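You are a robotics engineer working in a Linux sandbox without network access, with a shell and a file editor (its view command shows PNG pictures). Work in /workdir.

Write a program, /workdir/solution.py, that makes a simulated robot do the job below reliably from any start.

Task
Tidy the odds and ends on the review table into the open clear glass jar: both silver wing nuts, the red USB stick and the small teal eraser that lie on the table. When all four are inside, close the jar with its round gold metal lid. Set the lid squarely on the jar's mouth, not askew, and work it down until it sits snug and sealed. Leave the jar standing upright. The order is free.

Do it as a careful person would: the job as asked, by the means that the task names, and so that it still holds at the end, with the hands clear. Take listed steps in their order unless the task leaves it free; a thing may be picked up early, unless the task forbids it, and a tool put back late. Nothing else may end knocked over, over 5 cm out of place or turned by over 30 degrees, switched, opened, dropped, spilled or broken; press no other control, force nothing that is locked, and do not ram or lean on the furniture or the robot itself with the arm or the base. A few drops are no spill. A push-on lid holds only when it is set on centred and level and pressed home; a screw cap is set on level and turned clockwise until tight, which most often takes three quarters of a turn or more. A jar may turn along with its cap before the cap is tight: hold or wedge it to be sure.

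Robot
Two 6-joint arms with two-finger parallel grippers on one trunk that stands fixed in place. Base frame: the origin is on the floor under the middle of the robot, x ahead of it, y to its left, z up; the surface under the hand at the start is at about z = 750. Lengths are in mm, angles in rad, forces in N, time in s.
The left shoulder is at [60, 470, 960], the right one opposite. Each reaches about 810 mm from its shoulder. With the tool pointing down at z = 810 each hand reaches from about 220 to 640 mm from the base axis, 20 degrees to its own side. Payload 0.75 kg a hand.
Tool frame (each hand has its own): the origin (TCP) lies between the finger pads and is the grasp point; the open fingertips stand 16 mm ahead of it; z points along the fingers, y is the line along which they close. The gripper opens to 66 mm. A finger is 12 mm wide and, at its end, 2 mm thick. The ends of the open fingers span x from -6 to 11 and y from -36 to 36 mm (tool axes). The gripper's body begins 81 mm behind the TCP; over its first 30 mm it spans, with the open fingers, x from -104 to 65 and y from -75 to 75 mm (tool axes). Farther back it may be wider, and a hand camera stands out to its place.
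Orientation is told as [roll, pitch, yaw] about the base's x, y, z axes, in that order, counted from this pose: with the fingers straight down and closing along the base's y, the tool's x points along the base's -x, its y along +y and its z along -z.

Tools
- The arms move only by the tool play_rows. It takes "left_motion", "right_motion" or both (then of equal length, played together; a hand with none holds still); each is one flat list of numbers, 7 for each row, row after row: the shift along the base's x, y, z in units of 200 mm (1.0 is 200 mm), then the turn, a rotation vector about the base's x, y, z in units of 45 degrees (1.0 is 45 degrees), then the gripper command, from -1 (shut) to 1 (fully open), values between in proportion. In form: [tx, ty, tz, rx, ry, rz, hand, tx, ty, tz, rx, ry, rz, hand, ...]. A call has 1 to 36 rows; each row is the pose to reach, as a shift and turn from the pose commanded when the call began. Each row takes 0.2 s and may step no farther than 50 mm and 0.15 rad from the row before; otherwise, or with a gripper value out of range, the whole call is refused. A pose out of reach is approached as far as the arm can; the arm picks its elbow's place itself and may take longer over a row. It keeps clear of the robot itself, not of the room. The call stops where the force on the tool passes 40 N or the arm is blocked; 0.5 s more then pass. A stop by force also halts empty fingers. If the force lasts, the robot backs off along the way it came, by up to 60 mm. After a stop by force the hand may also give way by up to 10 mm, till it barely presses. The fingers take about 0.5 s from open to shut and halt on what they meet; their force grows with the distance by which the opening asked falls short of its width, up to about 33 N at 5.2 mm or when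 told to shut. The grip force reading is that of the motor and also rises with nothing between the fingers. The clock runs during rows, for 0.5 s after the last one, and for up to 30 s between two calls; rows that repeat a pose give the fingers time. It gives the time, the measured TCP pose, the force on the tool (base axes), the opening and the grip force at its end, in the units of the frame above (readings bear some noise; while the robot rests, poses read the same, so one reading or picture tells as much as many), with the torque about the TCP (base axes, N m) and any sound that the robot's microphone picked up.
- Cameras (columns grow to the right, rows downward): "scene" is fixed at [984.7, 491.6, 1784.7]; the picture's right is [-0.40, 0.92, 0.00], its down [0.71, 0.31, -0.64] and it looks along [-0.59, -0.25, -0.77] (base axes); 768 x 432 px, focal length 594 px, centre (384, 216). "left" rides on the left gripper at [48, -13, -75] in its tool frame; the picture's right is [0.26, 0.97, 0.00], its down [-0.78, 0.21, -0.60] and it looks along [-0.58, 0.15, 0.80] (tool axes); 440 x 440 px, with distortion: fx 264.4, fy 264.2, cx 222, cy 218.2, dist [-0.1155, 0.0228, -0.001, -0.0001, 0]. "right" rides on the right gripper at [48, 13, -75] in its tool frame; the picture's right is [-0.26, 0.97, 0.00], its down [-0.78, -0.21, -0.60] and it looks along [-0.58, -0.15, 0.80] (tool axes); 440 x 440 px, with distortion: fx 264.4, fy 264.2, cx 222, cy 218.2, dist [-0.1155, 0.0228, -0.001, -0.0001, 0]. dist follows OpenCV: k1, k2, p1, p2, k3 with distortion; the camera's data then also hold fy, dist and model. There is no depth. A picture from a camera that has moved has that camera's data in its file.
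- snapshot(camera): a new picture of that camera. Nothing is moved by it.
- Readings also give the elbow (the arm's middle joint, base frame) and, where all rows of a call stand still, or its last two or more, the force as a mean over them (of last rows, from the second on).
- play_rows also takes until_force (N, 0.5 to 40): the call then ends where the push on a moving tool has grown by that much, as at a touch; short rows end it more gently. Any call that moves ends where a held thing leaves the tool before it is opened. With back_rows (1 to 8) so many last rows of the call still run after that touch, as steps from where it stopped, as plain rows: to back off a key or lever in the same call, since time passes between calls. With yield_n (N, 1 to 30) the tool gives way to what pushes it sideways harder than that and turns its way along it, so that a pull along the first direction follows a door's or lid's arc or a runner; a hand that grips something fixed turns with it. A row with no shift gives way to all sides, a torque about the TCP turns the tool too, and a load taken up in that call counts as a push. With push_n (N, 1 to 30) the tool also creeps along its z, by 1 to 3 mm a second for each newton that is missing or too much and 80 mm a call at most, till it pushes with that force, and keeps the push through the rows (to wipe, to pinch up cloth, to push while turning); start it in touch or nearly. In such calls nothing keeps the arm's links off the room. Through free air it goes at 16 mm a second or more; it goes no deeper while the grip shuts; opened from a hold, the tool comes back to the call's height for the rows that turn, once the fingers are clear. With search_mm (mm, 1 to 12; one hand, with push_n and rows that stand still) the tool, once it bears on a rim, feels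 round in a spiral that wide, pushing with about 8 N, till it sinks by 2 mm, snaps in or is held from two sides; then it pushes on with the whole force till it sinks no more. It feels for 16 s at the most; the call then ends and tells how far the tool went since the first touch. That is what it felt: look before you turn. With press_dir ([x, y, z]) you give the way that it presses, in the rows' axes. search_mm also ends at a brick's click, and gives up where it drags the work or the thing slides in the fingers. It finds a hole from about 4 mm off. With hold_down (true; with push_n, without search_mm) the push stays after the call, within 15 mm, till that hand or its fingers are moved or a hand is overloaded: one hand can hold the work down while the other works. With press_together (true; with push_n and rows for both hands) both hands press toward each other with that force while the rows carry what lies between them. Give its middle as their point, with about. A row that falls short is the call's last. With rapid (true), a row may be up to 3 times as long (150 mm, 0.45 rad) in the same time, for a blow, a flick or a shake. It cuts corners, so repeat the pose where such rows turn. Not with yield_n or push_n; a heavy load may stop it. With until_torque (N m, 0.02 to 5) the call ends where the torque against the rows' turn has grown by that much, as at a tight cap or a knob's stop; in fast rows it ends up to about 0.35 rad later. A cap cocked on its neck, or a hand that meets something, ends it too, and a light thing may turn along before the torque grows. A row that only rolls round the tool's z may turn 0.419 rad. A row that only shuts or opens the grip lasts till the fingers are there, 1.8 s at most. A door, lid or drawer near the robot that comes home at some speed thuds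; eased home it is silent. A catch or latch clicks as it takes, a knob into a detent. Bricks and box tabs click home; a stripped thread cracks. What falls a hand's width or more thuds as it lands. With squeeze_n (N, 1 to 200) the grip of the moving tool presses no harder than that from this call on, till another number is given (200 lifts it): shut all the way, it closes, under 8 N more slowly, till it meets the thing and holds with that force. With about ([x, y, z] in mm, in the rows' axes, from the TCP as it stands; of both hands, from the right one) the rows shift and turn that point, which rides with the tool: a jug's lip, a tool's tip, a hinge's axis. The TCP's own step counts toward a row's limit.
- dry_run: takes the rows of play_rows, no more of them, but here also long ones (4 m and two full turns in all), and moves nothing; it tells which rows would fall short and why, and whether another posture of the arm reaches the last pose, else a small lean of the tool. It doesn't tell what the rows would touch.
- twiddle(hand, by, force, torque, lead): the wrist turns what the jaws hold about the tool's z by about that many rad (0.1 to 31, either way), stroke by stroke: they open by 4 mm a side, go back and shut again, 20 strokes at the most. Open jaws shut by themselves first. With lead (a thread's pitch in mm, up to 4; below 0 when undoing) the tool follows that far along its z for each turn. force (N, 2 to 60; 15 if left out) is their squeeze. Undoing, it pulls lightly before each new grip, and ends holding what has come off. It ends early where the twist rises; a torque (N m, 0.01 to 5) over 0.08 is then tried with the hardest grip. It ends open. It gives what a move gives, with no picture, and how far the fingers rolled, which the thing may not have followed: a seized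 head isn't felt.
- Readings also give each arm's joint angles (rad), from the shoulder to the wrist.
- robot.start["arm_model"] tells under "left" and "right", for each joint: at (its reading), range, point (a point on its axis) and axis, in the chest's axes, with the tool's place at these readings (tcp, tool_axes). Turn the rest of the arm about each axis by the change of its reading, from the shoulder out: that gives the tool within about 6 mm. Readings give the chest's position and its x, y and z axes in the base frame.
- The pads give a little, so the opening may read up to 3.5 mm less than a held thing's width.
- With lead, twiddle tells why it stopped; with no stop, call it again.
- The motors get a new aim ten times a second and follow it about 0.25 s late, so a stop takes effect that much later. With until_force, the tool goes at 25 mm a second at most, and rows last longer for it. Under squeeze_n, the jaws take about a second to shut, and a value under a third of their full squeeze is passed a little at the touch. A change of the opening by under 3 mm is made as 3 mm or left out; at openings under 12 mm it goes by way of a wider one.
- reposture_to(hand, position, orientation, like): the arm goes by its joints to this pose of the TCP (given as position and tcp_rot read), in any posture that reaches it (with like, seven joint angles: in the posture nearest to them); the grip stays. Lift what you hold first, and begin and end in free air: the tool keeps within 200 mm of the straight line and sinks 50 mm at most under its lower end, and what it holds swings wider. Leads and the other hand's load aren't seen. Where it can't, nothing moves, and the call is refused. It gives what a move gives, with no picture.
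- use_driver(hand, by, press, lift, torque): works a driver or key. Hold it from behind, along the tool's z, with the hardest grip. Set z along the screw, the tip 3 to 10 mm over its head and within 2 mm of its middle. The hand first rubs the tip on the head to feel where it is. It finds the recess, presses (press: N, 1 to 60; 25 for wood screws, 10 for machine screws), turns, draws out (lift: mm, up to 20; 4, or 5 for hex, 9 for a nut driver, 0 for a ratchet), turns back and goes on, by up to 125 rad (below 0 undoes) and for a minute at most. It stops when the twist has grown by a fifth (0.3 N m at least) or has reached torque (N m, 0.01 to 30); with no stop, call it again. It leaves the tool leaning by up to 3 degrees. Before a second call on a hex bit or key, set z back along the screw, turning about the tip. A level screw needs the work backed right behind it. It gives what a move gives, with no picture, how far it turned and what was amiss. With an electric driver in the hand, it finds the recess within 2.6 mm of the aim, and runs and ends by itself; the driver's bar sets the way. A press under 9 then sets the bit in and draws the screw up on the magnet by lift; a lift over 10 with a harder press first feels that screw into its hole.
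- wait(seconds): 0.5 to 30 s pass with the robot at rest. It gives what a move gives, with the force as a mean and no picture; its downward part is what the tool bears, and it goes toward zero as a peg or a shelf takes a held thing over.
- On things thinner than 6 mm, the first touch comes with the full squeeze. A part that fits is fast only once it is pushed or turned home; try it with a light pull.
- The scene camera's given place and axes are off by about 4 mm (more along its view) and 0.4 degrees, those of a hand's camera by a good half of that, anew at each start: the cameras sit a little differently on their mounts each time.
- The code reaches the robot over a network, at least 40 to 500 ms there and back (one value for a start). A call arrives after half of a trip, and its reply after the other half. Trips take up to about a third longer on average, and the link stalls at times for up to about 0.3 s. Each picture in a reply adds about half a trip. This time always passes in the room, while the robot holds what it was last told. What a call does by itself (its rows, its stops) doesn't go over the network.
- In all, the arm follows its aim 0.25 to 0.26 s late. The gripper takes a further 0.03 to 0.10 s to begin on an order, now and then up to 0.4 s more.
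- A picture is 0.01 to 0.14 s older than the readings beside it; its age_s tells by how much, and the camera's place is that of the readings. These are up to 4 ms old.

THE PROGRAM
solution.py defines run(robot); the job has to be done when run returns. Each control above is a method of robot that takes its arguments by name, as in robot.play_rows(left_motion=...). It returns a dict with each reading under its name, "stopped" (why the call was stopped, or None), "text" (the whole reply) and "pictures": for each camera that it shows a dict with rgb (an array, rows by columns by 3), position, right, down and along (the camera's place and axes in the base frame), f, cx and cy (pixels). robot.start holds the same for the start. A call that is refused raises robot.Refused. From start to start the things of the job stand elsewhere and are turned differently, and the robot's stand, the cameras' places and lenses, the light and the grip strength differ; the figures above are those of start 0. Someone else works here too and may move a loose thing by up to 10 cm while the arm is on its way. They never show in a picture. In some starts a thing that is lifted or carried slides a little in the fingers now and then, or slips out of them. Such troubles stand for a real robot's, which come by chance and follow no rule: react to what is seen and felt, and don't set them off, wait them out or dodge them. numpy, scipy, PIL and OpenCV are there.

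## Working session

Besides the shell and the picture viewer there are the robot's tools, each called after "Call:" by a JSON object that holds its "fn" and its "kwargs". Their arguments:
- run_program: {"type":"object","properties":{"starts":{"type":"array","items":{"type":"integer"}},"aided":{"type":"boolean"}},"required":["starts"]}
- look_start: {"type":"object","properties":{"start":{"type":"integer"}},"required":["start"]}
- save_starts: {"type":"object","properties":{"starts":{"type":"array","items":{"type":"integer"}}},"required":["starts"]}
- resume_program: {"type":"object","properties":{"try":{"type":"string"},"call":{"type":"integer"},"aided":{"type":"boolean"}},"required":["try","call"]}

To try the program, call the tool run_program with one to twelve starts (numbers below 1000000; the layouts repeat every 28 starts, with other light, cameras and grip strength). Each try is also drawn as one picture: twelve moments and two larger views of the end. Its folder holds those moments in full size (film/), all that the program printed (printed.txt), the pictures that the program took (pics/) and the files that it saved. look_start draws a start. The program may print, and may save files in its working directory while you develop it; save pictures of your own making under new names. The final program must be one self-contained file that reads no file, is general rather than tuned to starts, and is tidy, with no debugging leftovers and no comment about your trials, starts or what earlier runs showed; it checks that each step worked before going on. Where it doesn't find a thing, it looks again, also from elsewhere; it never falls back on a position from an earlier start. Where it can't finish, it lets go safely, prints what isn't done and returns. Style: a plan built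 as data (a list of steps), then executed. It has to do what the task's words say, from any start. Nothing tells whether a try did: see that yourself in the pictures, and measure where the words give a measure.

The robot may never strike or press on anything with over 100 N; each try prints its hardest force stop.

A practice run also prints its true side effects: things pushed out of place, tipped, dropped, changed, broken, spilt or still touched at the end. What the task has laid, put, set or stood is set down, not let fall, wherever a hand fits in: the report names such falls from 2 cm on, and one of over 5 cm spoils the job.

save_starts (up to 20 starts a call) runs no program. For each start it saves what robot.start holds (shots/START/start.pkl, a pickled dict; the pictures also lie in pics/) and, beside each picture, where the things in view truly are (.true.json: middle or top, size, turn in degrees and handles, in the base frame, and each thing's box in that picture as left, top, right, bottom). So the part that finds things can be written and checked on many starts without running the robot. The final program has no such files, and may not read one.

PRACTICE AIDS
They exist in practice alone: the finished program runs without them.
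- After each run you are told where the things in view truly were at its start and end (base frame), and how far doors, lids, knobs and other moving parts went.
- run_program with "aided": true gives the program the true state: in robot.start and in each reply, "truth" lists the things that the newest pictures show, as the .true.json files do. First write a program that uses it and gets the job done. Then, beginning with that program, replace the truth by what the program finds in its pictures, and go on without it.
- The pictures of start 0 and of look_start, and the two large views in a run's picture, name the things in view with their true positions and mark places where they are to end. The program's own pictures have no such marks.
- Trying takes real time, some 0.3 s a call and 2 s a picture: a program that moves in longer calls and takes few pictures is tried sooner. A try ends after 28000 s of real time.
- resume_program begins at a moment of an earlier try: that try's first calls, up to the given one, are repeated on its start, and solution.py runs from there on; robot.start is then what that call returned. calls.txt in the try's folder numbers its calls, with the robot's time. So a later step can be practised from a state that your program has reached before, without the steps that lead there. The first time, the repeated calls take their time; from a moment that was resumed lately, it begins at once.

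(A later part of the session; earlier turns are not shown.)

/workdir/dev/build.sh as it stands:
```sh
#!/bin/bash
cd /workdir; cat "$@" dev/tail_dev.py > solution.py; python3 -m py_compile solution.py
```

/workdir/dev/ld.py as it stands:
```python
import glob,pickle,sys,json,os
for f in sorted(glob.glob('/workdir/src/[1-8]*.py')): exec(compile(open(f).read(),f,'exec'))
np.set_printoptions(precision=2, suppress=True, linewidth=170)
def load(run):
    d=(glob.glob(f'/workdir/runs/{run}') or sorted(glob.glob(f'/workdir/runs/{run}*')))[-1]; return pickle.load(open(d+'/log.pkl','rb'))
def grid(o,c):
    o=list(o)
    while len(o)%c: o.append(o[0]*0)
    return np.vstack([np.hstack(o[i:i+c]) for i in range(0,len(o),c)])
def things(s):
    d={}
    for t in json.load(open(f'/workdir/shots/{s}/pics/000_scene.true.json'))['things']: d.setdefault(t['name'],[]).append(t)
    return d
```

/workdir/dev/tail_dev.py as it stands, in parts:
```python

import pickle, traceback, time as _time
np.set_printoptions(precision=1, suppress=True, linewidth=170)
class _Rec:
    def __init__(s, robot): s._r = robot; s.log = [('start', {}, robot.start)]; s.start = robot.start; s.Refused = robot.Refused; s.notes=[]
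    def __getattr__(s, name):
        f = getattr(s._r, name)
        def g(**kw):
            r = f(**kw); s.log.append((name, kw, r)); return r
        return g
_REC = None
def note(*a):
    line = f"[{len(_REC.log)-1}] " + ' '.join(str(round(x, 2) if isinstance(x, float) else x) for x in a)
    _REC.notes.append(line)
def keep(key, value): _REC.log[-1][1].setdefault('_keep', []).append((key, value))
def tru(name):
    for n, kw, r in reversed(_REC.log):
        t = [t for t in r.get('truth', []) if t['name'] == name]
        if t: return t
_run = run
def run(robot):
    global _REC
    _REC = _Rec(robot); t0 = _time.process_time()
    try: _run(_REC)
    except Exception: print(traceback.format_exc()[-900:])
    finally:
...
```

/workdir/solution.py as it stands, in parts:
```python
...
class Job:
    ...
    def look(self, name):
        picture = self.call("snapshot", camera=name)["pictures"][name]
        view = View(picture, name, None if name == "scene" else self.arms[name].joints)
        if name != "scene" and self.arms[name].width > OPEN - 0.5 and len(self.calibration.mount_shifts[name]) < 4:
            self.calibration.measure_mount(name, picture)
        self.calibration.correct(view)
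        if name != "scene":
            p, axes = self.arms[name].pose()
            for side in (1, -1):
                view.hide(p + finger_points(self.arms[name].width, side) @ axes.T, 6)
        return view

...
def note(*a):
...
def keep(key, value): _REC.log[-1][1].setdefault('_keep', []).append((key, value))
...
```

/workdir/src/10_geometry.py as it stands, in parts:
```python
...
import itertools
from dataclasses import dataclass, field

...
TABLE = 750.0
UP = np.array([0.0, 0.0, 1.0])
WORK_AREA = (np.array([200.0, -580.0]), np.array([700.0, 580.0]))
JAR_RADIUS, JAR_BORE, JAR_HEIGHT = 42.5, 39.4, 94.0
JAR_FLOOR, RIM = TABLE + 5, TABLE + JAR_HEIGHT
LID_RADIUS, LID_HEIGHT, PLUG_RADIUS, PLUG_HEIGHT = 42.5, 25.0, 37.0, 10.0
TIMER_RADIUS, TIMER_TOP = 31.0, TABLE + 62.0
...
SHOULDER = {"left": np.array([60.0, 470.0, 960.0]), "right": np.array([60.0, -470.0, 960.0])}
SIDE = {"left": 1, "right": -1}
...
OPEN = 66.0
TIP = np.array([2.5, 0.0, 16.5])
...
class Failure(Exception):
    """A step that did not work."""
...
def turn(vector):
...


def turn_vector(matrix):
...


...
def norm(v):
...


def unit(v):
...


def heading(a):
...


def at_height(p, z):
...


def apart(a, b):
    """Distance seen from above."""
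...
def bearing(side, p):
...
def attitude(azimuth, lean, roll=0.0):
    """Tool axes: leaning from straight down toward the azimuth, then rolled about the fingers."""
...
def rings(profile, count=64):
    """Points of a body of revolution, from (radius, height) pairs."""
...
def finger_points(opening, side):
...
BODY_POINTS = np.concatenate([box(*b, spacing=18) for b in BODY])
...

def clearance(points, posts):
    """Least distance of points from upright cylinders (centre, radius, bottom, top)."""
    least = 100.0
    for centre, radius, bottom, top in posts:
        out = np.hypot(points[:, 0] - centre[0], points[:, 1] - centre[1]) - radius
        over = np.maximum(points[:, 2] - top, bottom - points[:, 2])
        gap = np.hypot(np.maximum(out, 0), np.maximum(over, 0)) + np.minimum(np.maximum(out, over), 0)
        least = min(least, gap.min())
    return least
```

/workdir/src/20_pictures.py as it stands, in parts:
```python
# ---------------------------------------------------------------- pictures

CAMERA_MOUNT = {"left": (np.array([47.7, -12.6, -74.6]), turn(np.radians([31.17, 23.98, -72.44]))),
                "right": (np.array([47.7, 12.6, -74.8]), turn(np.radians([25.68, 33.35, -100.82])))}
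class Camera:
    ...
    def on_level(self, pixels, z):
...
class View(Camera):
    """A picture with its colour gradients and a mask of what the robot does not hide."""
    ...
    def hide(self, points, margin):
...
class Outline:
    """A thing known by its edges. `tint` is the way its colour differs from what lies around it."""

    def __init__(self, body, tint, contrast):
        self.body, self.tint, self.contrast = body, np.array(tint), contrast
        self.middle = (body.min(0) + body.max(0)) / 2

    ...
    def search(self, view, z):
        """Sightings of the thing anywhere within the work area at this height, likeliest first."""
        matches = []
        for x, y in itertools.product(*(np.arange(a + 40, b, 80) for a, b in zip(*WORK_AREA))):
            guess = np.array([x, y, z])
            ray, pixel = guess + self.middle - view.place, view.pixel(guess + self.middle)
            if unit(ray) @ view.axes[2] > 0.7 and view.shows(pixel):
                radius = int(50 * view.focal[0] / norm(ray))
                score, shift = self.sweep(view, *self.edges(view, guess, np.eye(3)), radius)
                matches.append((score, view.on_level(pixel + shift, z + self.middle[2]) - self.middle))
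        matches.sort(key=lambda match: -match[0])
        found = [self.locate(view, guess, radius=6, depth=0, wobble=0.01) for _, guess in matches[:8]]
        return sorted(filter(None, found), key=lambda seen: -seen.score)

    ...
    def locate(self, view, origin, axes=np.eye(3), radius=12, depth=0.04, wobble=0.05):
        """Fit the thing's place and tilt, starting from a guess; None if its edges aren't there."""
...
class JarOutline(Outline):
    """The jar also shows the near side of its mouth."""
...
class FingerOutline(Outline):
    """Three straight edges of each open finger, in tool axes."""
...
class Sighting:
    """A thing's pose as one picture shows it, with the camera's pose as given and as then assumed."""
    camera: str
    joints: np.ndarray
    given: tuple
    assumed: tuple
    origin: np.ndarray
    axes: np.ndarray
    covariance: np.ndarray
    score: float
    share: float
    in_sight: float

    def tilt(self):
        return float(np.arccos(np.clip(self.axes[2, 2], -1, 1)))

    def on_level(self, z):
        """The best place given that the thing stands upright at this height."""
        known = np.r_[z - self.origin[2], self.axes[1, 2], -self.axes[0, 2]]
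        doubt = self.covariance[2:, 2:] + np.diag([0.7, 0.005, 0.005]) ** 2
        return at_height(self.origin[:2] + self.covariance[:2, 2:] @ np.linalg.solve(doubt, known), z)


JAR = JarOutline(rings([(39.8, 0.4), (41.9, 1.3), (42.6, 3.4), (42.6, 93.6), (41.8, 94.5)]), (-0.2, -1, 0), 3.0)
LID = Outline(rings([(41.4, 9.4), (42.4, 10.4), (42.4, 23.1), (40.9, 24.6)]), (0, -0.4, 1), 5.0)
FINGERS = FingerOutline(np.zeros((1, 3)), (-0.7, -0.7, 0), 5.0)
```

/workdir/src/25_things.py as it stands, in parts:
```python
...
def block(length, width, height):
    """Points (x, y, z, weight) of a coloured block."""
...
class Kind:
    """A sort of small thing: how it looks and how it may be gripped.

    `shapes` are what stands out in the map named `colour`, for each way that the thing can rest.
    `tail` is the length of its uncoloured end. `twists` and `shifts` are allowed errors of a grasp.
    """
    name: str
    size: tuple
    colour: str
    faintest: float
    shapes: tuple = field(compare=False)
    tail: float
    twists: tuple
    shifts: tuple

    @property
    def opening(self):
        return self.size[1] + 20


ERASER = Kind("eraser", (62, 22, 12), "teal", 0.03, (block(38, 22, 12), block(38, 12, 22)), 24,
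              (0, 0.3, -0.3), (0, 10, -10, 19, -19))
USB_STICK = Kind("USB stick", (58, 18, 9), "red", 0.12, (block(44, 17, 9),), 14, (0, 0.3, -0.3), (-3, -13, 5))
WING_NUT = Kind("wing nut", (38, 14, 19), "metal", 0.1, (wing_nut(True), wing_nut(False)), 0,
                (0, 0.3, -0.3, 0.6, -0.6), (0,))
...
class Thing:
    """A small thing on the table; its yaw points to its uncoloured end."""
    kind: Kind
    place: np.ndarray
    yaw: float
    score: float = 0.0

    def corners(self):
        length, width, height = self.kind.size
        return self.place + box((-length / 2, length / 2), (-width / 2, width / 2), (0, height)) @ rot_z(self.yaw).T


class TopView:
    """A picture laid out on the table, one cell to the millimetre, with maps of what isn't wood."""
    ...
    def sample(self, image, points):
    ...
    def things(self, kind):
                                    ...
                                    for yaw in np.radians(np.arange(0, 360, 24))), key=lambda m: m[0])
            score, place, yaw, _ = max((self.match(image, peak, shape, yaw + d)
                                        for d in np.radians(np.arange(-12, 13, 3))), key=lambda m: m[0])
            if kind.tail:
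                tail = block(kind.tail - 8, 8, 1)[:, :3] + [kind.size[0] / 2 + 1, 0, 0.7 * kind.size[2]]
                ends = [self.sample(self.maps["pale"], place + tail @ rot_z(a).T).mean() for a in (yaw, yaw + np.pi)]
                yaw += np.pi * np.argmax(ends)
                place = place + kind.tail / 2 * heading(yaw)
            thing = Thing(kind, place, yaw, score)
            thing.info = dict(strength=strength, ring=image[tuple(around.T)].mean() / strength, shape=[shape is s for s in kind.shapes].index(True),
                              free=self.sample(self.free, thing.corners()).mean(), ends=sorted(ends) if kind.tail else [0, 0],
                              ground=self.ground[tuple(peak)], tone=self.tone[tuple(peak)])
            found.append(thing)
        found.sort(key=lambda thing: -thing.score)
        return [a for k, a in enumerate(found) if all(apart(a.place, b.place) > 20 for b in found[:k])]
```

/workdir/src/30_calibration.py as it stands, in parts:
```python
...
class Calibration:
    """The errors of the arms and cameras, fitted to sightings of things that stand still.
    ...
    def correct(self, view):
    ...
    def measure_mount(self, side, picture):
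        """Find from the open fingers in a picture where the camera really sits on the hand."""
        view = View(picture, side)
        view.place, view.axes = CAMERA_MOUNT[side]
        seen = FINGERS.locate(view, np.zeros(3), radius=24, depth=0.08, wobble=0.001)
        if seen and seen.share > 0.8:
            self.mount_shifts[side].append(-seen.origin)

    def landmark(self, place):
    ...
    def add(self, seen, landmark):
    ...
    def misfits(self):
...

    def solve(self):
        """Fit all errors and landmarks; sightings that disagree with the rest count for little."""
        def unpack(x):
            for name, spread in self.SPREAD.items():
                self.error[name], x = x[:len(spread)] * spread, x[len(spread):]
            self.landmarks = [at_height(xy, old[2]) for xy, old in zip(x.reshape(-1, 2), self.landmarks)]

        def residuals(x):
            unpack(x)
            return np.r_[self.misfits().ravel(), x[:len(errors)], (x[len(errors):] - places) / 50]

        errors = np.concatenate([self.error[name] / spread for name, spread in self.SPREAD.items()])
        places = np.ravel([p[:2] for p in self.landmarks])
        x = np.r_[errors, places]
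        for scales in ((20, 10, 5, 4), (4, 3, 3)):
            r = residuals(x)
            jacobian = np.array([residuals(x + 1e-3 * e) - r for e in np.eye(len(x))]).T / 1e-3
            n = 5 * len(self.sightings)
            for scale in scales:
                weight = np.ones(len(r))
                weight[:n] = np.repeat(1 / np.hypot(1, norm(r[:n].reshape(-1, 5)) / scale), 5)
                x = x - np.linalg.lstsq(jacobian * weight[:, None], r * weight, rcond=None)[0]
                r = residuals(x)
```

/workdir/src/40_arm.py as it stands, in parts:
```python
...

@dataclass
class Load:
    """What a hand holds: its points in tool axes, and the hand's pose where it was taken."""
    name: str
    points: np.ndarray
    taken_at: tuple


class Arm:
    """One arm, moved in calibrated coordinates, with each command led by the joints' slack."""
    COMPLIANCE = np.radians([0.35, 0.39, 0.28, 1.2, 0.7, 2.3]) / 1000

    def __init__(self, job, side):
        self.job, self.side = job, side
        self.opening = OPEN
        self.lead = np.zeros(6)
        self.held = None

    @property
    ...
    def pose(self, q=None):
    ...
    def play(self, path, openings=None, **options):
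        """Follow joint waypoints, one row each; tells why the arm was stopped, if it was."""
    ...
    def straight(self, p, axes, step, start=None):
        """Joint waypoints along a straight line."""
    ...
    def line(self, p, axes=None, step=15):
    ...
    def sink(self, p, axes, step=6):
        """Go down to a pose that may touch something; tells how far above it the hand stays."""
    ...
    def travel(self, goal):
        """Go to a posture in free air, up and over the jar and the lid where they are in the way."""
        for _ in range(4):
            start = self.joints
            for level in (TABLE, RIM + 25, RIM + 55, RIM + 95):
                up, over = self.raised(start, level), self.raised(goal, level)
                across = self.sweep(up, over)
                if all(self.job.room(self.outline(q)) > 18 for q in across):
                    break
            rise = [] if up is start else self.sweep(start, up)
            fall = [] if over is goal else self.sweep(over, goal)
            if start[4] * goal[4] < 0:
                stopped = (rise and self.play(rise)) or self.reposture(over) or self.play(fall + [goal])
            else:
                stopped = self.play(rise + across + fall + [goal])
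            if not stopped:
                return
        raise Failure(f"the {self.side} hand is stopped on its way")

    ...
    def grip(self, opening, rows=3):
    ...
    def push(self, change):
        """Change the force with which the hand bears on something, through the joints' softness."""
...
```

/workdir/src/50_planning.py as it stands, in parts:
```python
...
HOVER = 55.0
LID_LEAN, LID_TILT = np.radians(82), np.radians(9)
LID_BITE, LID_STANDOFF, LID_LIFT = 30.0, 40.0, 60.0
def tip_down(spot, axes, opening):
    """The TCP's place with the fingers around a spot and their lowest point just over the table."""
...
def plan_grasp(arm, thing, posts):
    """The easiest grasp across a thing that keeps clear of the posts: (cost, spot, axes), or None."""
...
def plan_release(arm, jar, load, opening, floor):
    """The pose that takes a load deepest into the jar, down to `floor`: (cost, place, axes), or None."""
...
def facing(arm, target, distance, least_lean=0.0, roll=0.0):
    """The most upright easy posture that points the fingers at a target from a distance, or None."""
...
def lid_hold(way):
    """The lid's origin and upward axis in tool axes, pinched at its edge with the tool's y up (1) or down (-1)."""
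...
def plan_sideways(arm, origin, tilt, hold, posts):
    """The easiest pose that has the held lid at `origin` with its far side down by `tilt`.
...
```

```bash
cd /workdir; python3 - <<'E'
s=open('src/10_geometry.py').read()
old=s[s.index("def clearance(points, posts):"):]
new='''@dataclass
class Post:
    """An upright cylinder on the table that the hands keep clear of."""
    place: np.ndarray
    radius: float
    top: float


def clearance(points, posts):
    least = 100.0
    for post in posts:
        out, over = norm(points[:, :2] - post.place[:2]) - post.radius, points[:, 2] - post.top
        gap = np.hypot(np.maximum(out, 0), np.maximum(over, 0)) + np.minimum(np.maximum(out, over), 0)
        least = min(least, gap.min())
    return least


'''
s=s.replace(old,new)
open('src/10_geometry.py','w').write(s)

s=open('src/20_pictures.py').read()
s=s.replace('''        found = [self.locate(view, guess, radius=6, depth=0, wobble=0.01) for _, guess in matches[:8]]
''','''        doubt = dict(radius=6, depth=0, wobble=0.01) if view.name == "scene" else dict(radius=20, depth=0.1)
        found = [self.locate(view, guess, **doubt) for _, guess in matches[:8]]
''')
open('src/20_pictures.py','w').write(s)

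s=open('src/25_things.py').read()
s=s.replace('''    `tail` is the length of its uncoloured end. `twists` and `shifts` are allowed errors of a grasp.
    """
    name: str
    size: tuple
    colour: str
    faintest: float
''','''    It may be there from a strength of `faintest` on, and shows plainly from `plain` on.
    `tail` is the length of its uncoloured end. `twists` and `shifts` are allowed errors of a grasp.
    """
    name: str
    size: tuple
    colour: str
    faintest: float
    plain: float
''')
s=s.replace('"teal", 0.03, (','"teal", 0.03, 0.2, (').replace('"red", 0.12, (block(44, 17, 9),), 14, (0','"red", 0.12, 0.28, (block(44, 17, 9),), 14,\n                 (0').replace('"metal", 0.1, (','"metal", 0.12, 0.15, (')
s=s.replace('''    score: float = 0.0

''','''    score: float
    strength: float
    whole: bool = False

    @property
    def plain(self):
        return self.score > 0.6 and self.strength > self.kind.plain

    def agrees(self, other):
        return apart(self.place, other.place) < 5 and abs(np.sin(self.yaw - other.yaw)) < 0.3

''')
s=s.replace('''            thing = Thing(kind, place, yaw, score)
''','''            thing = Thing(kind, place, yaw, score, strength)
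            thing.whole = self.sample(self.free, thing.corners()).all()
''')
open('src/25_things.py','w').write(s)

s=open('src/30_calibration.py').read()
s=s.replace('''        view = View(picture, side)
''','''        if len(self.mount_shifts[side]) == 4:
            return
        view = View(picture, side)
''')
s=s.replace('''    def solve(self):''','''    def is_sound(self):
        """Whether each arm has enough sightings that the fit explains."""
        good = [seen.camera for (seen, _, _), misfit in zip(self.sightings, norm(self.misfits())) if misfit < 4]
        return all(good.count(side) >= 6 for side in SIDE)

    def solve(self):''')
open('src/30_calibration.py','w').write(s)

s=open('src/40_arm.py').read()
old=s[s.index("            start = self.joints\n            for level in"):s.index("                up, over = self.raised")]
s=s.replace(old,'''            start = self.joints
            flips = start[4] * goal[4] < 0
            for level in [RIM + 95] if flips else [TABLE, RIM + 25, RIM + 55, RIM + 95]:
''')
s=s.replace("            if start[4] * goal[4] < 0:\n","            if flips:\n")
open('src/40_arm.py','w').write(s)

s=open('src/50_planning.py').read()
s+='''

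def viewpoints(arm, targets, count):
    """Postures, as different as can be, from which the hand's camera sees the targets past the fingers."""
    (mount, lens), rng, found = CAMERA_MOUNT[arm.side], np.random.default_rng(0), []
    for _ in range(4000):
        target = targets[rng.integers(len(targets))]
        axes = attitude(*rng.uniform([-0.8, -0.1, -1.9], [0.8, 1.1, 1.9]) + [bearing(arm.side, target), 0, 0])
        eye = unit(rng.uniform([-0.45, -0.55, 1], [0.45, 0.1, 1])) * rng.uniform(170, 280)
        p = target - axes @ (mount + eye @ lens)
        q = arm.solve(p, axes)
        if q is None or p[2] < RIM + 80 or p[0] < 230 or not 0.75 < q[2] < 2.4 or q[4] < 0.3 or abs(q[3]) > 1.3:
            continue
        spots = np.array([((t + d - p) @ axes - mount) @ lens.T for t in targets for d in (-20 * UP, 20 * UP)])
        x, y = np.abs(spots[:, 0] / spots[:, 2]), spots[:, 1] / spots[:, 2]
        clear = (spots[:, 2] > 0) & (y > -0.68) & (((x < 0.6) & (y < -0.42)) | ((x < 0.15) & (y < 0.3)))
        shown = clear.reshape(-1, 2).all(1).sum()
        if shown and (p + BODY_POINTS @ axes.T)[:, 2].min() > RIM + 70:
            found.append((q, shown))
    if len(found) < count:
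        raise Failure(f"the {arm.side} camera can't get a view of the jar or the lid")
    postures, shown = (np.array(a) for a in zip(*found))
    scale, chosen = np.array([3, 2, 2, 1.5, 1.5, 0.7]), []
    distance = norm((postures - postures.mean(0)) * scale)
    for _ in range(count):
        chosen.append(postures[np.argmax(distance * (0.6 + 0.4 * shown))])
        distance = np.min([norm((postures - q) * scale) for q in chosen], axis=0)
    return sorted(chosen, key=lambda q: q[5] + q[3] * np.cos(q[4]))


'''
open('src/50_planning.py','w').write(s)
E
cat > src/70_job.py <<'E'
# ---------------------------------------------------------------- the job

SURVEY = [np.array([x, y, TABLE]) for y in np.arange(-450, 451, 150) for x in (330, 450, 570)]


class Job:
    """The robot, what is known about the table, and the actions that the plan is made of."""

    def __init__(self, robot):
        self.robot, self.reading, self.sounds = robot, robot.start, []
        self.calibration = Calibration()
        self.arms = {side: Arm(self, side) for side in SIDE}
        self.jar = self.timer = None
        self.slipped_at_jar = []

    def call(self, control, **arguments):
        try:
            reply = getattr(self.robot, control)(**arguments)
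        except self.robot.Refused as refusal:
            raise Failure(f"{control} is refused: {refusal}") from refusal
        self.sounds += reply.get("heard") or []
        if "time" in reply:
            self.reading = reply
        return reply

    # Getting about

    @property
    def posts(self):
        return [post for post in (self.jar, self.timer) if post]

    @property
    def mouth(self):
        return at_height(self.jar.place, RIM)

    @property
    def holder(self):
        return next((arm for arm in self.arms.values() if arm.held), None)

    def room(self, points):
        return min(clearance(points, self.posts), points[:, 2].min() - TABLE - 15)

    def park(self, arm):
        place = SHOULDER[arm.side] + [220, 0, 40]
        if norm(arm.pose()[0] - place) > 40:
            arm.travel(arm.solve(place, attitude(0, 0)))

    def clear_hands(self):
        for arm in self.arms.values():
            self.park(arm)

    def bring(self, arm, posture):
        """Move one arm over the table, with the other one out of its way."""
        if posture is None:
            raise Failure(f"the {arm.side} arm has no posture for its next place")
        self.park(next(other for other in self.arms.values() if other is not arm))
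        arm.travel(posture)

    def arms_for(self, place):
        """The arms that reach the jar, the one with the shorter reach to it and to this place first."""
        arms = [arm for arm in self.arms.values() if facing(arm, self.mouth, 100) is not None]
        return sorted(arms, key=lambda arm: max(apart(SHOULDER[arm.side], place),
                                                apart(SHOULDER[arm.side], self.mouth) - 60))

    # Looking

    def look(self, name):
        picture, arm = self.call("snapshot", camera=name)["pictures"][name], self.arms.get(name)
        if arm and arm.width > OPEN - 0.5:
            self.calibration.measure_mount(name, picture)
        view = View(picture, name, arm and arm.joints)
        self.calibration.correct(view)
        if arm:
            p, axes = arm.pose()
            for side in (1, -1):
                view.hide(p + finger_points(arm.width, side) @ axes.T, 6)
        return view

    def overviews(self):
        """Pictures of the whole table: the scene camera's, and for as long as needed the hands'."""
        self.clear_hands()
        yield self.look("scene")
        for reach, arm in itertools.product((150, 0, 300), self.arms.values()):
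            self.bring(arm, facing(arm, np.array([420, SIDE[arm.side] * reach, TABLE]), 290, least_lean=0.3))
            yield self.look(arm.side)

    def search(self, outline, z, unlike=None):
        """Sight the jar or the lid anywhere on the table, away from the place `unlike`."""
        for view in self.overviews():
            for seen in outline.search(view, z):
                other = unlike is not None and apart(seen.origin, unlike) < 2 * JAR_RADIUS - 10
                if seen.score * seen.share > outline.least_score and not other:
                    return seen
        raise Failure(f"the {outline.name} isn't to be seen")

    def things(self, view, kind, low, high):
        """The things of a kind that lie within these bounds on the table, outside the jar."""
        view.hide(self.jar.place + rings([(JAR_RADIUS, 0), (JAR_RADIUS, 45)]), 1)
        view.hide(self.timer.place + rings([(TIMER_RADIUS, 0), (TIMER_RADIUS, TIMER_TOP - TABLE)]), 2)
        view.hide(at_height(self.timer.place, TIMER_TOP) + rings([(LID_RADIUS, 0), (LID_RADIUS, LID_HEIGHT)]), 2)
        return TopView(view, np.maximum(low[:2], WORK_AREA[0]), np.minimum(high[:2], WORK_AREA[1])).things(kind)

    def things_near(self, arm, kind, place):
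        things = self.things(self.look(arm.side), kind, place - 140, place + 140)
        note('near', kind.name, place[:2], [(t.place[:2], round(np.degrees(t.yaw)), round(t.score, 2), round(float(t.strength), 2), bool(t.whole)) for t in things if t.plain])
        return sorted((thing for thing in things if thing.plain), key=lambda thing: apart(thing.place, place))

    def likely_places(self, kind):
        """Where the scene camera suggests such a thing, and then every part of the table."""
        tried = []
        for _ in range(6):
            self.clear_hands()
            things = self.things(self.look("scene"), kind, *WORK_AREA)
            things = [thing for thing in things if all(apart(thing.place, place) > 25 for place in tried)]
            note('scene', kind.name, [(t.place[:2], round(t.score, 2), round(float(t.strength), 2)) for t in things[:4]])
            if not things:
                break
            tried.append(max(things, key=lambda thing: thing.score + 0.2 * thing.plain).place)
            yield tried[-1]
        yield from SURVEY

    def find(self, kind):
        """A thing of this kind that a hand's camera has seen whole and from close by, or None."""
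        for place in self.likely_places(kind):
            for _ in range(2):
                arm = next((arm for arm in self.arms_for(place) if facing(arm, place, 135) is not None), None)
                if arm is None:
                    break
                arm.opening = OPEN
                self.bring(arm, facing(arm, place, 135))
                things = self.things_near(arm, kind, place)
                if not things:
                    break
                if things[0].whole and apart(things[0].place, place) < 50:
                    return things[0]
                place = things[0].place
        return None

    def check_jar(self, arm):
        """Bring a hand over the jar and look until the jar is seen standing still."""
        for _ in range(5):
            self.bring(arm, facing(arm, self.mouth, 100))
            view = self.look(arm.side)
            view.hide(arm.outline()[-8:], 6)
            seen = JAR.locate(view, self.jar.place, radius=24)
            if not seen or seen.share < 0.7:
                seen = self.search(JAR, TABLE, unlike=self.timer.place)
            before, self.jar.place = self.jar.place, seen.on_level(TABLE)
            note('jar', self.jar.place - before, seen.camera, round(seen.share, 2), round(seen.in_sight, 2))
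            if apart(before, self.jar.place) < 3:
                return
        raise Failure("the jar doesn't stay in one place")

    # Calibrating

    def calibrate(self):
        """Find the jar and the lid, and fit the robot's errors to pictures of them from many postures."""
        self.calibration = calibration = Calibration()
        lid = self.search(LID, TIMER_TOP)
        self.timer = Post(lid.on_level(TABLE + 62), LID_RADIUS, TIMER_TOP + LID_HEIGHT)
        jar = self.search(JAR, TABLE, unlike=lid.origin)
        self.jar = Post(jar.on_level(TABLE), JAR_RADIUS, RIM)
        marks = {JAR: calibration.landmark(self.jar.place), LID: calibration.landmark(self.timer.place)}
        calibration.add(jar, marks[JAR])
        calibration.add(lid, marks[LID])
        for arm in self.arms["right"], self.arms["left"]:
            arm.opening = OPEN
            targets = [calibration.landmarks[mark] + outline.middle for outline, mark in marks.items()]
            for count, posture in enumerate(viewpoints(arm, targets, 6), 1):
                self.bring(arm, posture)
                view = self.look(arm.side)
                for outline, mark in marks.items():
                    seen = outline.locate(view, calibration.landmarks[mark], radius=36, depth=0.1)
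                    if seen and seen.in_sight > 0.6:
                        calibration.add(seen, mark)
                if count in (2, 6):
                    calibration.solve()
        self.jar.place, self.timer.place = (at_height(calibration.landmarks[marks[o]], TABLE) for o in (JAR, LID))
        note('misfit', norm(calibration.misfits()), self.jar.place, self.timer.place)
        keep('cal', (calibration.error, calibration.mount_shifts, calibration.landmarks))
        if not calibration.is_sound():
            raise Failure("the pictures of the jar and the lid don't agree")

    # Small things

    def stow(self, kind):
        if not self.holder:
            thing = self.find(kind)
            if thing is None and kind.name in self.slipped_at_jar:
                self.slipped_at_jar.remove(kind.name)
                return
            if thing is None:
                raise Failure(f"no {kind.name} is to be seen")
            self.pick(thing)
        arm = self.holder
        try:
            self.check_jar(arm)
            self.release(arm)
        except Slipped:
            if apart(arm.pose()[0], self.mouth) < 2 * JAR_RADIUS:
                self.slipped_at_jar.append(kind.name)
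            raise

    def hover(self, thing):
        """Bring the hand that grasps a thing best over it; gives the arm and the pose of the grasp."""
        for arm in self.arms_for(thing.place):
            grasp = plan_grasp(arm, thing, self.posts)
            if grasp:
                _, spot, axes = grasp
                p, arm.opening = tip_down(spot, axes, thing.kind.opening), thing.kind.opening
                self.bring(arm, arm.solve(p - HOVER * axes[:, 2], axes))
                return arm, p, axes
        raise Failure(f"no hand can get at the {thing.kind.name}")

    def pick(self, thing):
        kind = thing.kind
        for _ in range(6):
            arm, p, axes = self.hover(thing)
            things = self.things_near(arm, kind, thing.place)
            if not things:
                raise Failure(f"the {kind.name} is no longer where it was")
            before, thing = thing, things[0]
            if thing.agrees(before):
                break
        else:
            raise Failure(f"the {kind.name} doesn't stay in one place")
        keep('thing', thing)
        arm, p, axes = self.hover(thing)
        arm.reach(p - 24 * axes[:, 2], axes)
        landed = arm.sink(p, axes) < 4
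        if landed:
            arm.grip(0, 4)
        note('grip', arm.side, landed, arm.pose()[0] - p, arm.width)
        if landed and 4 < arm.width < kind.size[1] + 7:
            p, axes = arm.pose()
            points = (thing.corners() - p) @ axes
            arm.held = Load(kind.name, points - [0, points[:, 1].mean(), 0], (p, axes))
        else:
            arm.grip(kind.opening)
        arm.line(p - HOVER * axes[:, 2], axes, step=10)
        if not arm.held:
            raise Failure(f"the fingers have missed the {kind.name}")

    def release(self, arm):
        """Lower what a hand holds into the jar as far as the fingers fit, and let go."""
        load = arm.held.points
        plan = plan_release(arm, self.jar.place, load, arm.width + 7, JAR_FLOOR + 25)
        if plan is None:
            raise Failure(f"the {arm.held.name} can't be brought into the jar")
        _, p, axes = plan
        above = at_height(p, RIM + 12 - (load @ axes.T)[:, 2].min())
        self.bring(arm, arm.solve(above + 10 * UP, axes))
        arm.reach(above, axes, tolerance=2)
        left = arm.sink(p, axes, step=8)
        note('release', arm.pose()[0] - p, arm.width, arm.outline()[-8:].mean(0) - self.mouth)
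        if left < 6 or arm.outline()[-8:, 2].max() < RIM:
            arm.held = None
            arm.grip(arm.width + 7)
        arm.line(above + 10 * UP, axes, step=12)
        if arm.held:
            raise Failure(f"the {arm.held.name} catches on the jar's rim")

    # The lid

    def see_lid(self, arm, origin, axes=np.eye(3)):
        """Sight the lid from a hand, near this pose but perhaps tilted; None if it isn't there."""
        view = self.look(arm.side)
        tilts = [np.zeros(3)] + [0.13 * heading(a) for a in np.arange(4) * np.pi / 2]
        found = [LID.locate(view, origin, turn(tilt) @ axes, radius=24, wobble=0.15) for tilt in tilts]
        seen = max(filter(None, found), key=lambda seen: seen.share + seen.score, default=None)
        if seen: note('lid', arm.side, seen.origin - origin, np.degrees(turn_vector(seen.axes)), round(seen.share, 2), round(float(seen.score), 2), round(seen.in_sight, 2))
        return seen

    def plan_lid(self):
        """The arm and the way of holding that best suit both taking the lid and setting it on."""
        lid, options = at_height(self.timer.place, TIMER_TOP), []
        for arm, way in itertools.product(self.arms.values(), (1, -1)):
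            take = plan_sideways(arm, lid, 0, lid_hold(way), [self.jar])
            put = plan_sideways(arm, self.mouth, LID_TILT, lid_hold(way), [Post(lid, TIMER_RADIUS, TIMER_TOP)])
            if take and put:
                options.append((take[0] + put[0] + 0.3 * (way == SIDE[arm.side]), arm, *take[1:]))
        if not options:
            raise Failure("no hand can carry the lid to the jar")
        return min(options, key=lambda option: option[0])[1:]

    def take_lid(self):
        """Pinch the lid by its top and its underside, where it juts out over the timer, and lift it."""
        for _ in range(5):
            arm, p, axes, ahead = self.plan_lid()
            arm.opening, lid = OPEN, at_height(self.timer.place, TIMER_TOP)
            self.bring(arm, arm.solve(p - LID_STANDOFF * ahead, axes))
            seen = self.see_lid(arm, lid) or self.search(LID, TIMER_TOP)
            self.timer.place = at_height(seen.origin, TABLE)
            if norm(seen.origin - lid) < 4:
                break
        else:
            raise Failure("the lid doesn't stay in one place")
        p, arm.opening = p + seen.origin - lid, LID_HEIGHT + 10
        arm.reach(p - 20 * ahead, axes)
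        arm.line(p, axes, step=5)
        arm.grip(0, 5)
        note('lid grip', arm.pose()[0] - p, arm.width)
        if abs(arm.width - LID_HEIGHT) > 4:
            arm.grip(LID_HEIGHT + 12)
            arm.line(p - LID_STANDOFF * ahead, axes, step=5)
            raise Failure("the fingers have missed the lid")
        p, axes = arm.pose()
        points = (seen.origin + rings([(PLUG_RADIUS, 0), (LID_RADIUS, PLUG_HEIGHT), (LID_RADIUS, LID_HEIGHT)], 16) - p)
        arm.held = Load("lid", points @ axes, (p, axes))
        self.timer.radius, self.timer.top = TIMER_RADIUS, TIMER_TOP
        arm.line(p + LID_LIFT * UP, axes, step=8)

    def measure_hold(self, arm):
        """The held lid's origin and upward axis in tool axes, as the hand's camera shows them."""
        p, axes = arm.pose()
        bottom, _, top = arm.held.points.reshape(3, -1, 3).mean(1)
        seen = self.see_lid(arm, p + axes @ bottom, turn(np.cross(UP, axes @ unit(top - bottom))))
        if seen is None:
            raise Failure("the lid isn't to be seen in the hand")
        return (seen.origin - p) @ axes, seen.axes[:, 2] @ axes

    def set_lid(self):
        """Dip the far side of the lid's plug into the mouth, and draw the fingers from under the near side."""
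        if not self.holder:
            self.check_jar(self.arms_for(self.mouth)[0])
            self.take_lid()
        arm, hold = self.holder, None
        for _ in range(5):
            before, hold = hold, self.measure_hold(arm)
            note('hold', hold[0], hold[1] * 100)
            plan = plan_sideways(arm, self.mouth - UP, LID_TILT, hold, [self.timer])
            if plan is None:
                raise Failure("the lid can't be brought onto the jar")
            _, p, axes, ahead = plan
            if before and norm(before[0] - hold[0]) < 1.5:
                break
            self.bring(arm, arm.solve(p + 40 * UP, axes))
            arm.reach(p + 20 * UP, axes)
        arm.reach(p + 12 * UP, axes, tolerance=1.0)
        arm.line(p, axes, step=3)
        note('lid down', arm.pose()[0] - p, arm.width)
        arm.held, self.jar.top, self.sounds = None, RIM + LID_HEIGHT, []
        p = p + 3 * axes[:, 1] * np.sign(axes[2, 1])
        path = arm.straight(p, axes, 1.0)
        arm.play(path + path[-1:] * 2, arm.width + 8)
        arm.line(p - 25 * ahead, axes, step=3)
        arm.line(p - LID_STANDOFF * ahead + LID_LIFT * UP, axes)

    def lid_on_jar(self, arm):
        """Look at the lid on the jar; gives its sighting and whether it lies squarely in the mouth."""
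        arm.opening = OPEN
        self.bring(arm, facing(arm, self.mouth + 10 * UP, 100, least_lean=0.45))
        seen = self.see_lid(arm, self.mouth - 7 * UP)
        if seen is None:
            raise Failure("the lid isn't on the jar")
        return seen, seen.tilt() < 0.06 and seen.origin[2] < RIM - 5

    def square_lid(self):
        """Where the lid's plug rides on the rim, push it toward the middle until it drops in."""
        arm = self.arms_for(self.mouth)[0]
        seen, square = self.lid_on_jar(arm)
        if not square:
            raise Failure("the lid is askew")
        self.jar.place = at_height(seen.origin, TABLE)

    def press_lid(self):
        """Press straight down on the lid's middle with the shut fingers, harder and harder until it snaps."""
        arm = self.arms_for(self.mouth)[0]
        top = self.mouth + (LID_HEIGHT - PLUG_HEIGHT) * UP
        posture = facing(arm, top, 50, least_lean=0.1)
        arm.opening = 0
        self.bring(arm, posture)
        axes = arm.pose(posture)[1]
        p = top - axes @ TIP
        arm.reach(p + 14 * UP, axes)
        arm.line(p + 3 * UP, axes, step=3)
        free = arm.force
        note('free', free, arm.pose()[0] - p)
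        for force in np.arange(3, 34, 3):
            if "snap" in self.sounds or arm.push(arm.force - free - force * UP):
                break
            note('push', force, arm.force - free, arm.pose()[0] - p, self.sounds)
        arm.lead = np.zeros(6)
        arm.line(p + 40 * UP, axes)
        if "snap" not in self.sounds:
            raise Failure("the lid doesn't snap in")
        if not self.lid_on_jar(arm)[1]:
            raise Failure("the lid is askew")

    def put_back(self):
        """Set what a hand still holds down where it was taken."""
        arm = self.holder
        if arm:
            p, axes = arm.held.taken_at
            self.bring(arm, arm.solve(p + 40 * UP, axes))
            arm.reach(p + 15 * UP, axes)
            arm.sink(p, axes)
            arm.held = None
            arm.grip(arm.width + 12)
            arm.line(p - LID_STANDOFF * axes[:, 2], axes, step=5)


E
cat > src/80_plan.py <<'E'
# ---------------------------------------------------------------- the plan

@dataclass
class Step:
    """An action of the job, tried up to `tries` times. It needs all steps of earlier stages done."""
    stage: int
    words: str
    action: Callable
    arguments: tuple = ()
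    tries: int = 3


PLAN = [
    Step(1, "find the jar and the lid, and calibrate on them", Job.calibrate),
    Step(2, "put the eraser into the jar", Job.stow, (ERASER,), tries=7),
    Step(2, "put the USB stick into the jar", Job.stow, (USB_STICK,), tries=7),
    Step(2, "put one wing nut into the jar", Job.stow, (WING_NUT,), tries=7),
    Step(2, "put the other wing nut into the jar", Job.stow, (WING_NUT,), tries=7),
    Step(3, "set the lid on the jar", Job.set_lid),
    Step(4, "square the lid in the jar's mouth", Job.square_lid, tries=5),
    Step(5, "press the lid home", Job.press_lid),
]
ENDING = [
    Step(0, "set down what is held", Job.put_back),
    Step(0, "take the hands clear", Job.clear_hands),
]


def attempt(job, step):
    for _ in range(step.tries):
        try:
            note('==', step.words)
            step.action(job, *step.arguments)
            return True
        except Failure as failure:
            note('!!', failure)
            print(f"Trying to {step.words}: {failure}.")
    return False


def run(robot):
    job, undone = Job(robot), []
    for step in PLAN:
        if any(other.stage < step.stage for other in undone) or not attempt(job, step):
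            undone.append(step)
            attempt(job, ENDING[0])
    attempt(job, ENDING[1])
    print("Not done: " + "; ".join(step.words for step in undone) + "." if undone else "The jar is filled and sealed.")
E
sed -i 's/^from dataclasses import dataclass, field/from dataclasses import dataclass, field\nfrom typing import Callable/' src/10_geometry.py
python3 - <<'E'
s=open('/workdir/src/20_pictures.py').read()
s=s.replace('''    def __init__(self, body, tint, contrast):
        self.body, self.tint, self.contrast = body, np.array(tint), contrast
''','''    def __init__(self, name, body, tint, contrast, least_score):
        self.name, self.body, self.tint = name, body, np.array(tint)
        self.contrast, self.least_score = contrast, least_score
''')
old=s[s.index("JAR = JarOutline("):s.index("FINGERS = ")]
s=s.replace(old,'''JAR = JarOutline("jar", rings([(39.8, 0.4), (41.9, 1.3), (42.6, 3.4), (42.6, 93.6), (41.8, 94.5)]),
                 (-0.2, -1, 0), 3.0, 0.2)
LID = Outline("lid", rings([(41.4, 9.4), (42.4, 10.4), (42.4, 23.1), (40.9, 24.6)]), (0, -0.4, 1), 5.0, 0.4)
''')
s=s.replace("FINGERS = FingerOutline(np.zeros((1, 3)), (-0.7, -0.7, 0), 5.0)",'FINGERS = FingerOutline("fingers", np.zeros((1, 3)), (-0.7, -0.7, 0), 5.0, 0.0)')
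open('/workdir/src/20_pictures.py','w').write(s)
E
cd dev; python3 - <<'E'
from ld import *
L=load('007_start12'); print([ (i,r.get('heard')) for i,(n,kw,r) in enumerate(L) if r.get('heard')], L[74][2].keys())
E
cd ..; dev/build.sh src/[1-8]*.py; wc solution.py
```

```text
[(74, 'snap')] dict_keys(['stopped', 'text', 'time', 'left_position', 'left_tcp_rot', 'left_force', 'left_wrist_torque', 'left_width', 'left_finger_force', 'left_joint angles', 'left_elbow', 'right_position', 'right_tcp_rot', 'right_force', 'right_wrist_torque', 'right_width', 'right_finger_force', 'right_joint angles', 'right_elbow', "right joints allow a turn about the tool's z of", 'chest position', 'chest axes', 'heard', 'truth', 'pictures'])
 1477  8525 69033 solution.py
```

```bash
cd /workdir; python3 - <<'E'
s=open('src/70_job.py').read()
s=s.replace('self.robot, self.reading, self.sounds = robot, robot.start, []','self.robot, self.reading, self.sounds = robot, robot.start, ""')
s=s.replace('self.sounds += reply.get("heard") or []','self.sounds += str(reply.get("heard") or "")')
s=s.replace('None, RIM + LID_HEIGHT, []','None, RIM + LID_HEIGHT, ""')
s=s.replace('lid.on_level(TABLE + 62)','lid.on_level(TIMER_TOP)')
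s=s.replace("self.timer = Post(lid.on_level(TIMER_TOP), LID_RADIUS,","self.timer = Post(at_height(lid.on_level(TIMER_TOP), TABLE), LID_RADIUS,")
s=s.replace("LID: calibration.landmark(self.timer.place)}","LID: calibration.landmark(lid.on_level(TIMER_TOP))}")
open('src/70_job.py','w').write(s)
E
dev/build.sh src/[1-8]*.py
```

```text
(no output)
```

Call:
{"fn": "run_program", "kwargs": {"starts": [42,44], "aided": true}}

```text
start 42: the program crashed; ended at 303 s after 116 calls; force stops 0; side effects: none; picture: runs/011_start42/film.png
truly, at the start (base frame, mm): wing nut middle [573.0, 45.0, 760.0], turned -120.0 degrees; glass storage jar middle [388.0, -30.0, 797.0], turned 108.0 degrees; wing nut middle [476.0, 164.0, 760.0], turned 65.0 degrees; usb stick middle [372.0, 306.0, 754.0], turned -75.0 degrees; eraser middle [457.0, -253.0, 756.0], turned 53.0 degrees; lid middle [520.0, -170.0, 825.0], turned -90.0 degrees; dial middle [520.0, -170.0, 798.0], turned to 0.0 degrees (shut 0.0, open 355.0); kitchen timer middle [520.0, -170.0, 767.0], turned -90.0 degrees; tare button middle [694.0, 204.0, 768.0], slid to -0.0 (shut 0.0, open 2.0); calliper slider middle [683.0, 106.0, 757.0], slid to 12.0 (shut 0.0, open 145.0); scale power button middle [694.0, 296.0, 768.0], slid to -0.0 (shut 0.0, open 2.0); digital calliper middle [674.0, 49.0, 754.0], turned -90.0 degrees
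truly, at the end (base frame, mm): wing nut middle [386.0, -50.0, 773.0], turned -63.0 degrees; glass storage jar middle [388.0, -30.0, 797.0], turned 108.0 degrees; wing nut middle [476.0, 164.0, 760.0], turned 65.0 degrees; usb stick middle [398.0, -26.0, 771.0], turned -55.0 degrees; eraser middle [383.0, -33.0, 761.0], turned 51.0 degrees; lid middle [520.0, -170.0, 825.0], turned -90.0 degrees; dial middle [520.0, -170.0, 798.0], turned to 0.0 degrees (shut 0.0, open 355.0)
truly, parts that move: dial turns from 0 (shut) to 355 (open) degrees: 0 at the start, 0 to 0 on the way, 0 at the end; tare button slides from 0 (shut) to 2 (open) mm: -0 at the start, -0 to -0 on the way, -0 at the end; calliper slider slides from 0 (shut) to 145 (open) mm: 12 at the start, 12 to 12 on the way, 12 at the end; scale power button slides from 0 (shut) to 2 (open) mm: -0 at the start, -0 to -0 on the way, -0 at the end; ink pad lid turns from 0 (shut) to 150 (open) degrees: -0 at the start, -0 to -0 on the way, -0 at the end; torch button slides from 0 (shut) to 2 (open) mm: -0 at the start, -0 to -0 on the way, -0 at the end
Trying to put the other wing nut into the jar: no hand can get at the wing nut.
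Trying to put the other wing nut into the jar: no hand can get at the wing nut.
Trying to put the other wing nut into the jar: no hand can get at the wing nut.
Trying to put the other wing nut into the jar: no hand can get at the wing nut.
Trying to put the other wing nut into the jar: no hand can get at the wing nut.
Trying to put the other wing nut into the jar: no hand can get at the wing nut.
Trying to put the other wing nut into the jar: no hand can get at the wing nut.
Not done: put the other wing nut into the jar; set the lid on the jar; square the lid in the jar's mouth; press the lid home.
Traceback (most recent call last):
  File "solution.py", line 1477, in run
    pickle.dump(_REC.log, open('log.pkl', 'wb'))
    ~~~~~~~~~~~^^^^^^^^^^^^^^^^^^^^^^^^^^^^^^^^^
_pickle.PicklingError: Can't pickle <class '<run_path>.Thing'>: import of module '<run_path>' failed

start 44: the program crashed; ended at 398 s after 188 calls; force stops 0; side effects: none; picture: runs/011_start44/film.png
truly, at the start (base frame, mm): wing nut middle [378.0, 105.0, 760.0], turned -179.0 degrees; glass storage jar middle [351.0, 26.0, 797.0], turned 53.0 degrees; wing nut middle [457.0, 89.0, 760.0], turned 175.0 degrees; usb stick middle [516.0, 267.0, 754.0], turned -177.0 degrees; eraser middle [399.0, -130.0, 756.0], turned 89.0 degrees; lid middle [470.0, -120.0, 825.0], turned -90.0 degrees; dial middle [470.0, -120.0, 798.0], turned to 0.0 degrees (shut 0.0, open 355.0); kitchen timer middle [470.0, -120.0, 767.0], turned -90.0 degrees; calliper slider middle [633.0, 156.0, 757.0], slid to 12.0 (shut 0.0, open 145.0); tare button middle [644.0, 254.0, 768.0], slid to -0.0 (shut 0.0, open 2.0); digital calliper middle [624.0, 99.0, 754.0], turned -90.0 degrees; scale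 power button middle [644.0, 346.0, 768.0], slid to -0.0 (shut 0.0, open 2.0); digital scale middle [700.0, 300.0, 760.0], turned -90.0 degrees
truly, at the end (base frame, mm): wing nut middle [463.0, -19.0, 773.0], turned 56.0 degrees; glass storage jar middle [442.0, 0.0, 797.0], turned 52.0 degrees; wing nut middle [455.0, 10.0, 766.0], turned 152.0 degrees; usb stick middle [426.0, 4.0, 771.0], turned 78.0 degrees; eraser middle [441.0, -4.0, 761.0], turned -8.0 degrees; rubber stamp middle [630.0, -380.0, 785.0], turned -90.0 degrees; dial middle [470.0, -120.0, 798.0], turned to 0.0 degrees (shut 0.0, open 355.0)
truly, parts that move: dial turns from 0 (shut) to 355 (open) degrees: 0 at the start, 0 to 0 on the way, 0 at the end; calliper slider slides from 0 (shut) to 145 (open) mm: 12 at the start, 12 to 12 on the way, 12 at the end; tare button slides from 0 (shut) to 2 (open) mm: -0 at the start, -0 to -0 on the way, -0 at the end; scale power button slides from 0 (shut) to 2 (open) mm: -0 at the start, -0 to -0 on the way, -0 at the end; ink pad lid turns from 0 (shut) to 150 (open) degrees: -0 at the start, -0 to -0 on the way, -0 at the end; torch button slides from 0 (shut) to 2 (open) mm: -0 at the start, -0 to -0 on the way, -0 at the end
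Trying to find the jar and the lid, and calibrate on them: the pictures of the jar and the lid don't agree.
The jar is filled and sealed.
Traceback (most recent call last):
  File "solution.py", line 1477, in run
    pickle.dump(_REC.log, open('log.pkl', 'wb'))
    ~~~~~~~~~~~^^^^^^^^^^^^^^^^^^^^^^^^^^^^^^^^^
_pickle.PicklingError: Can't pickle <class '<run_path>.Thing'>: import of module '<run_path>' failed
```

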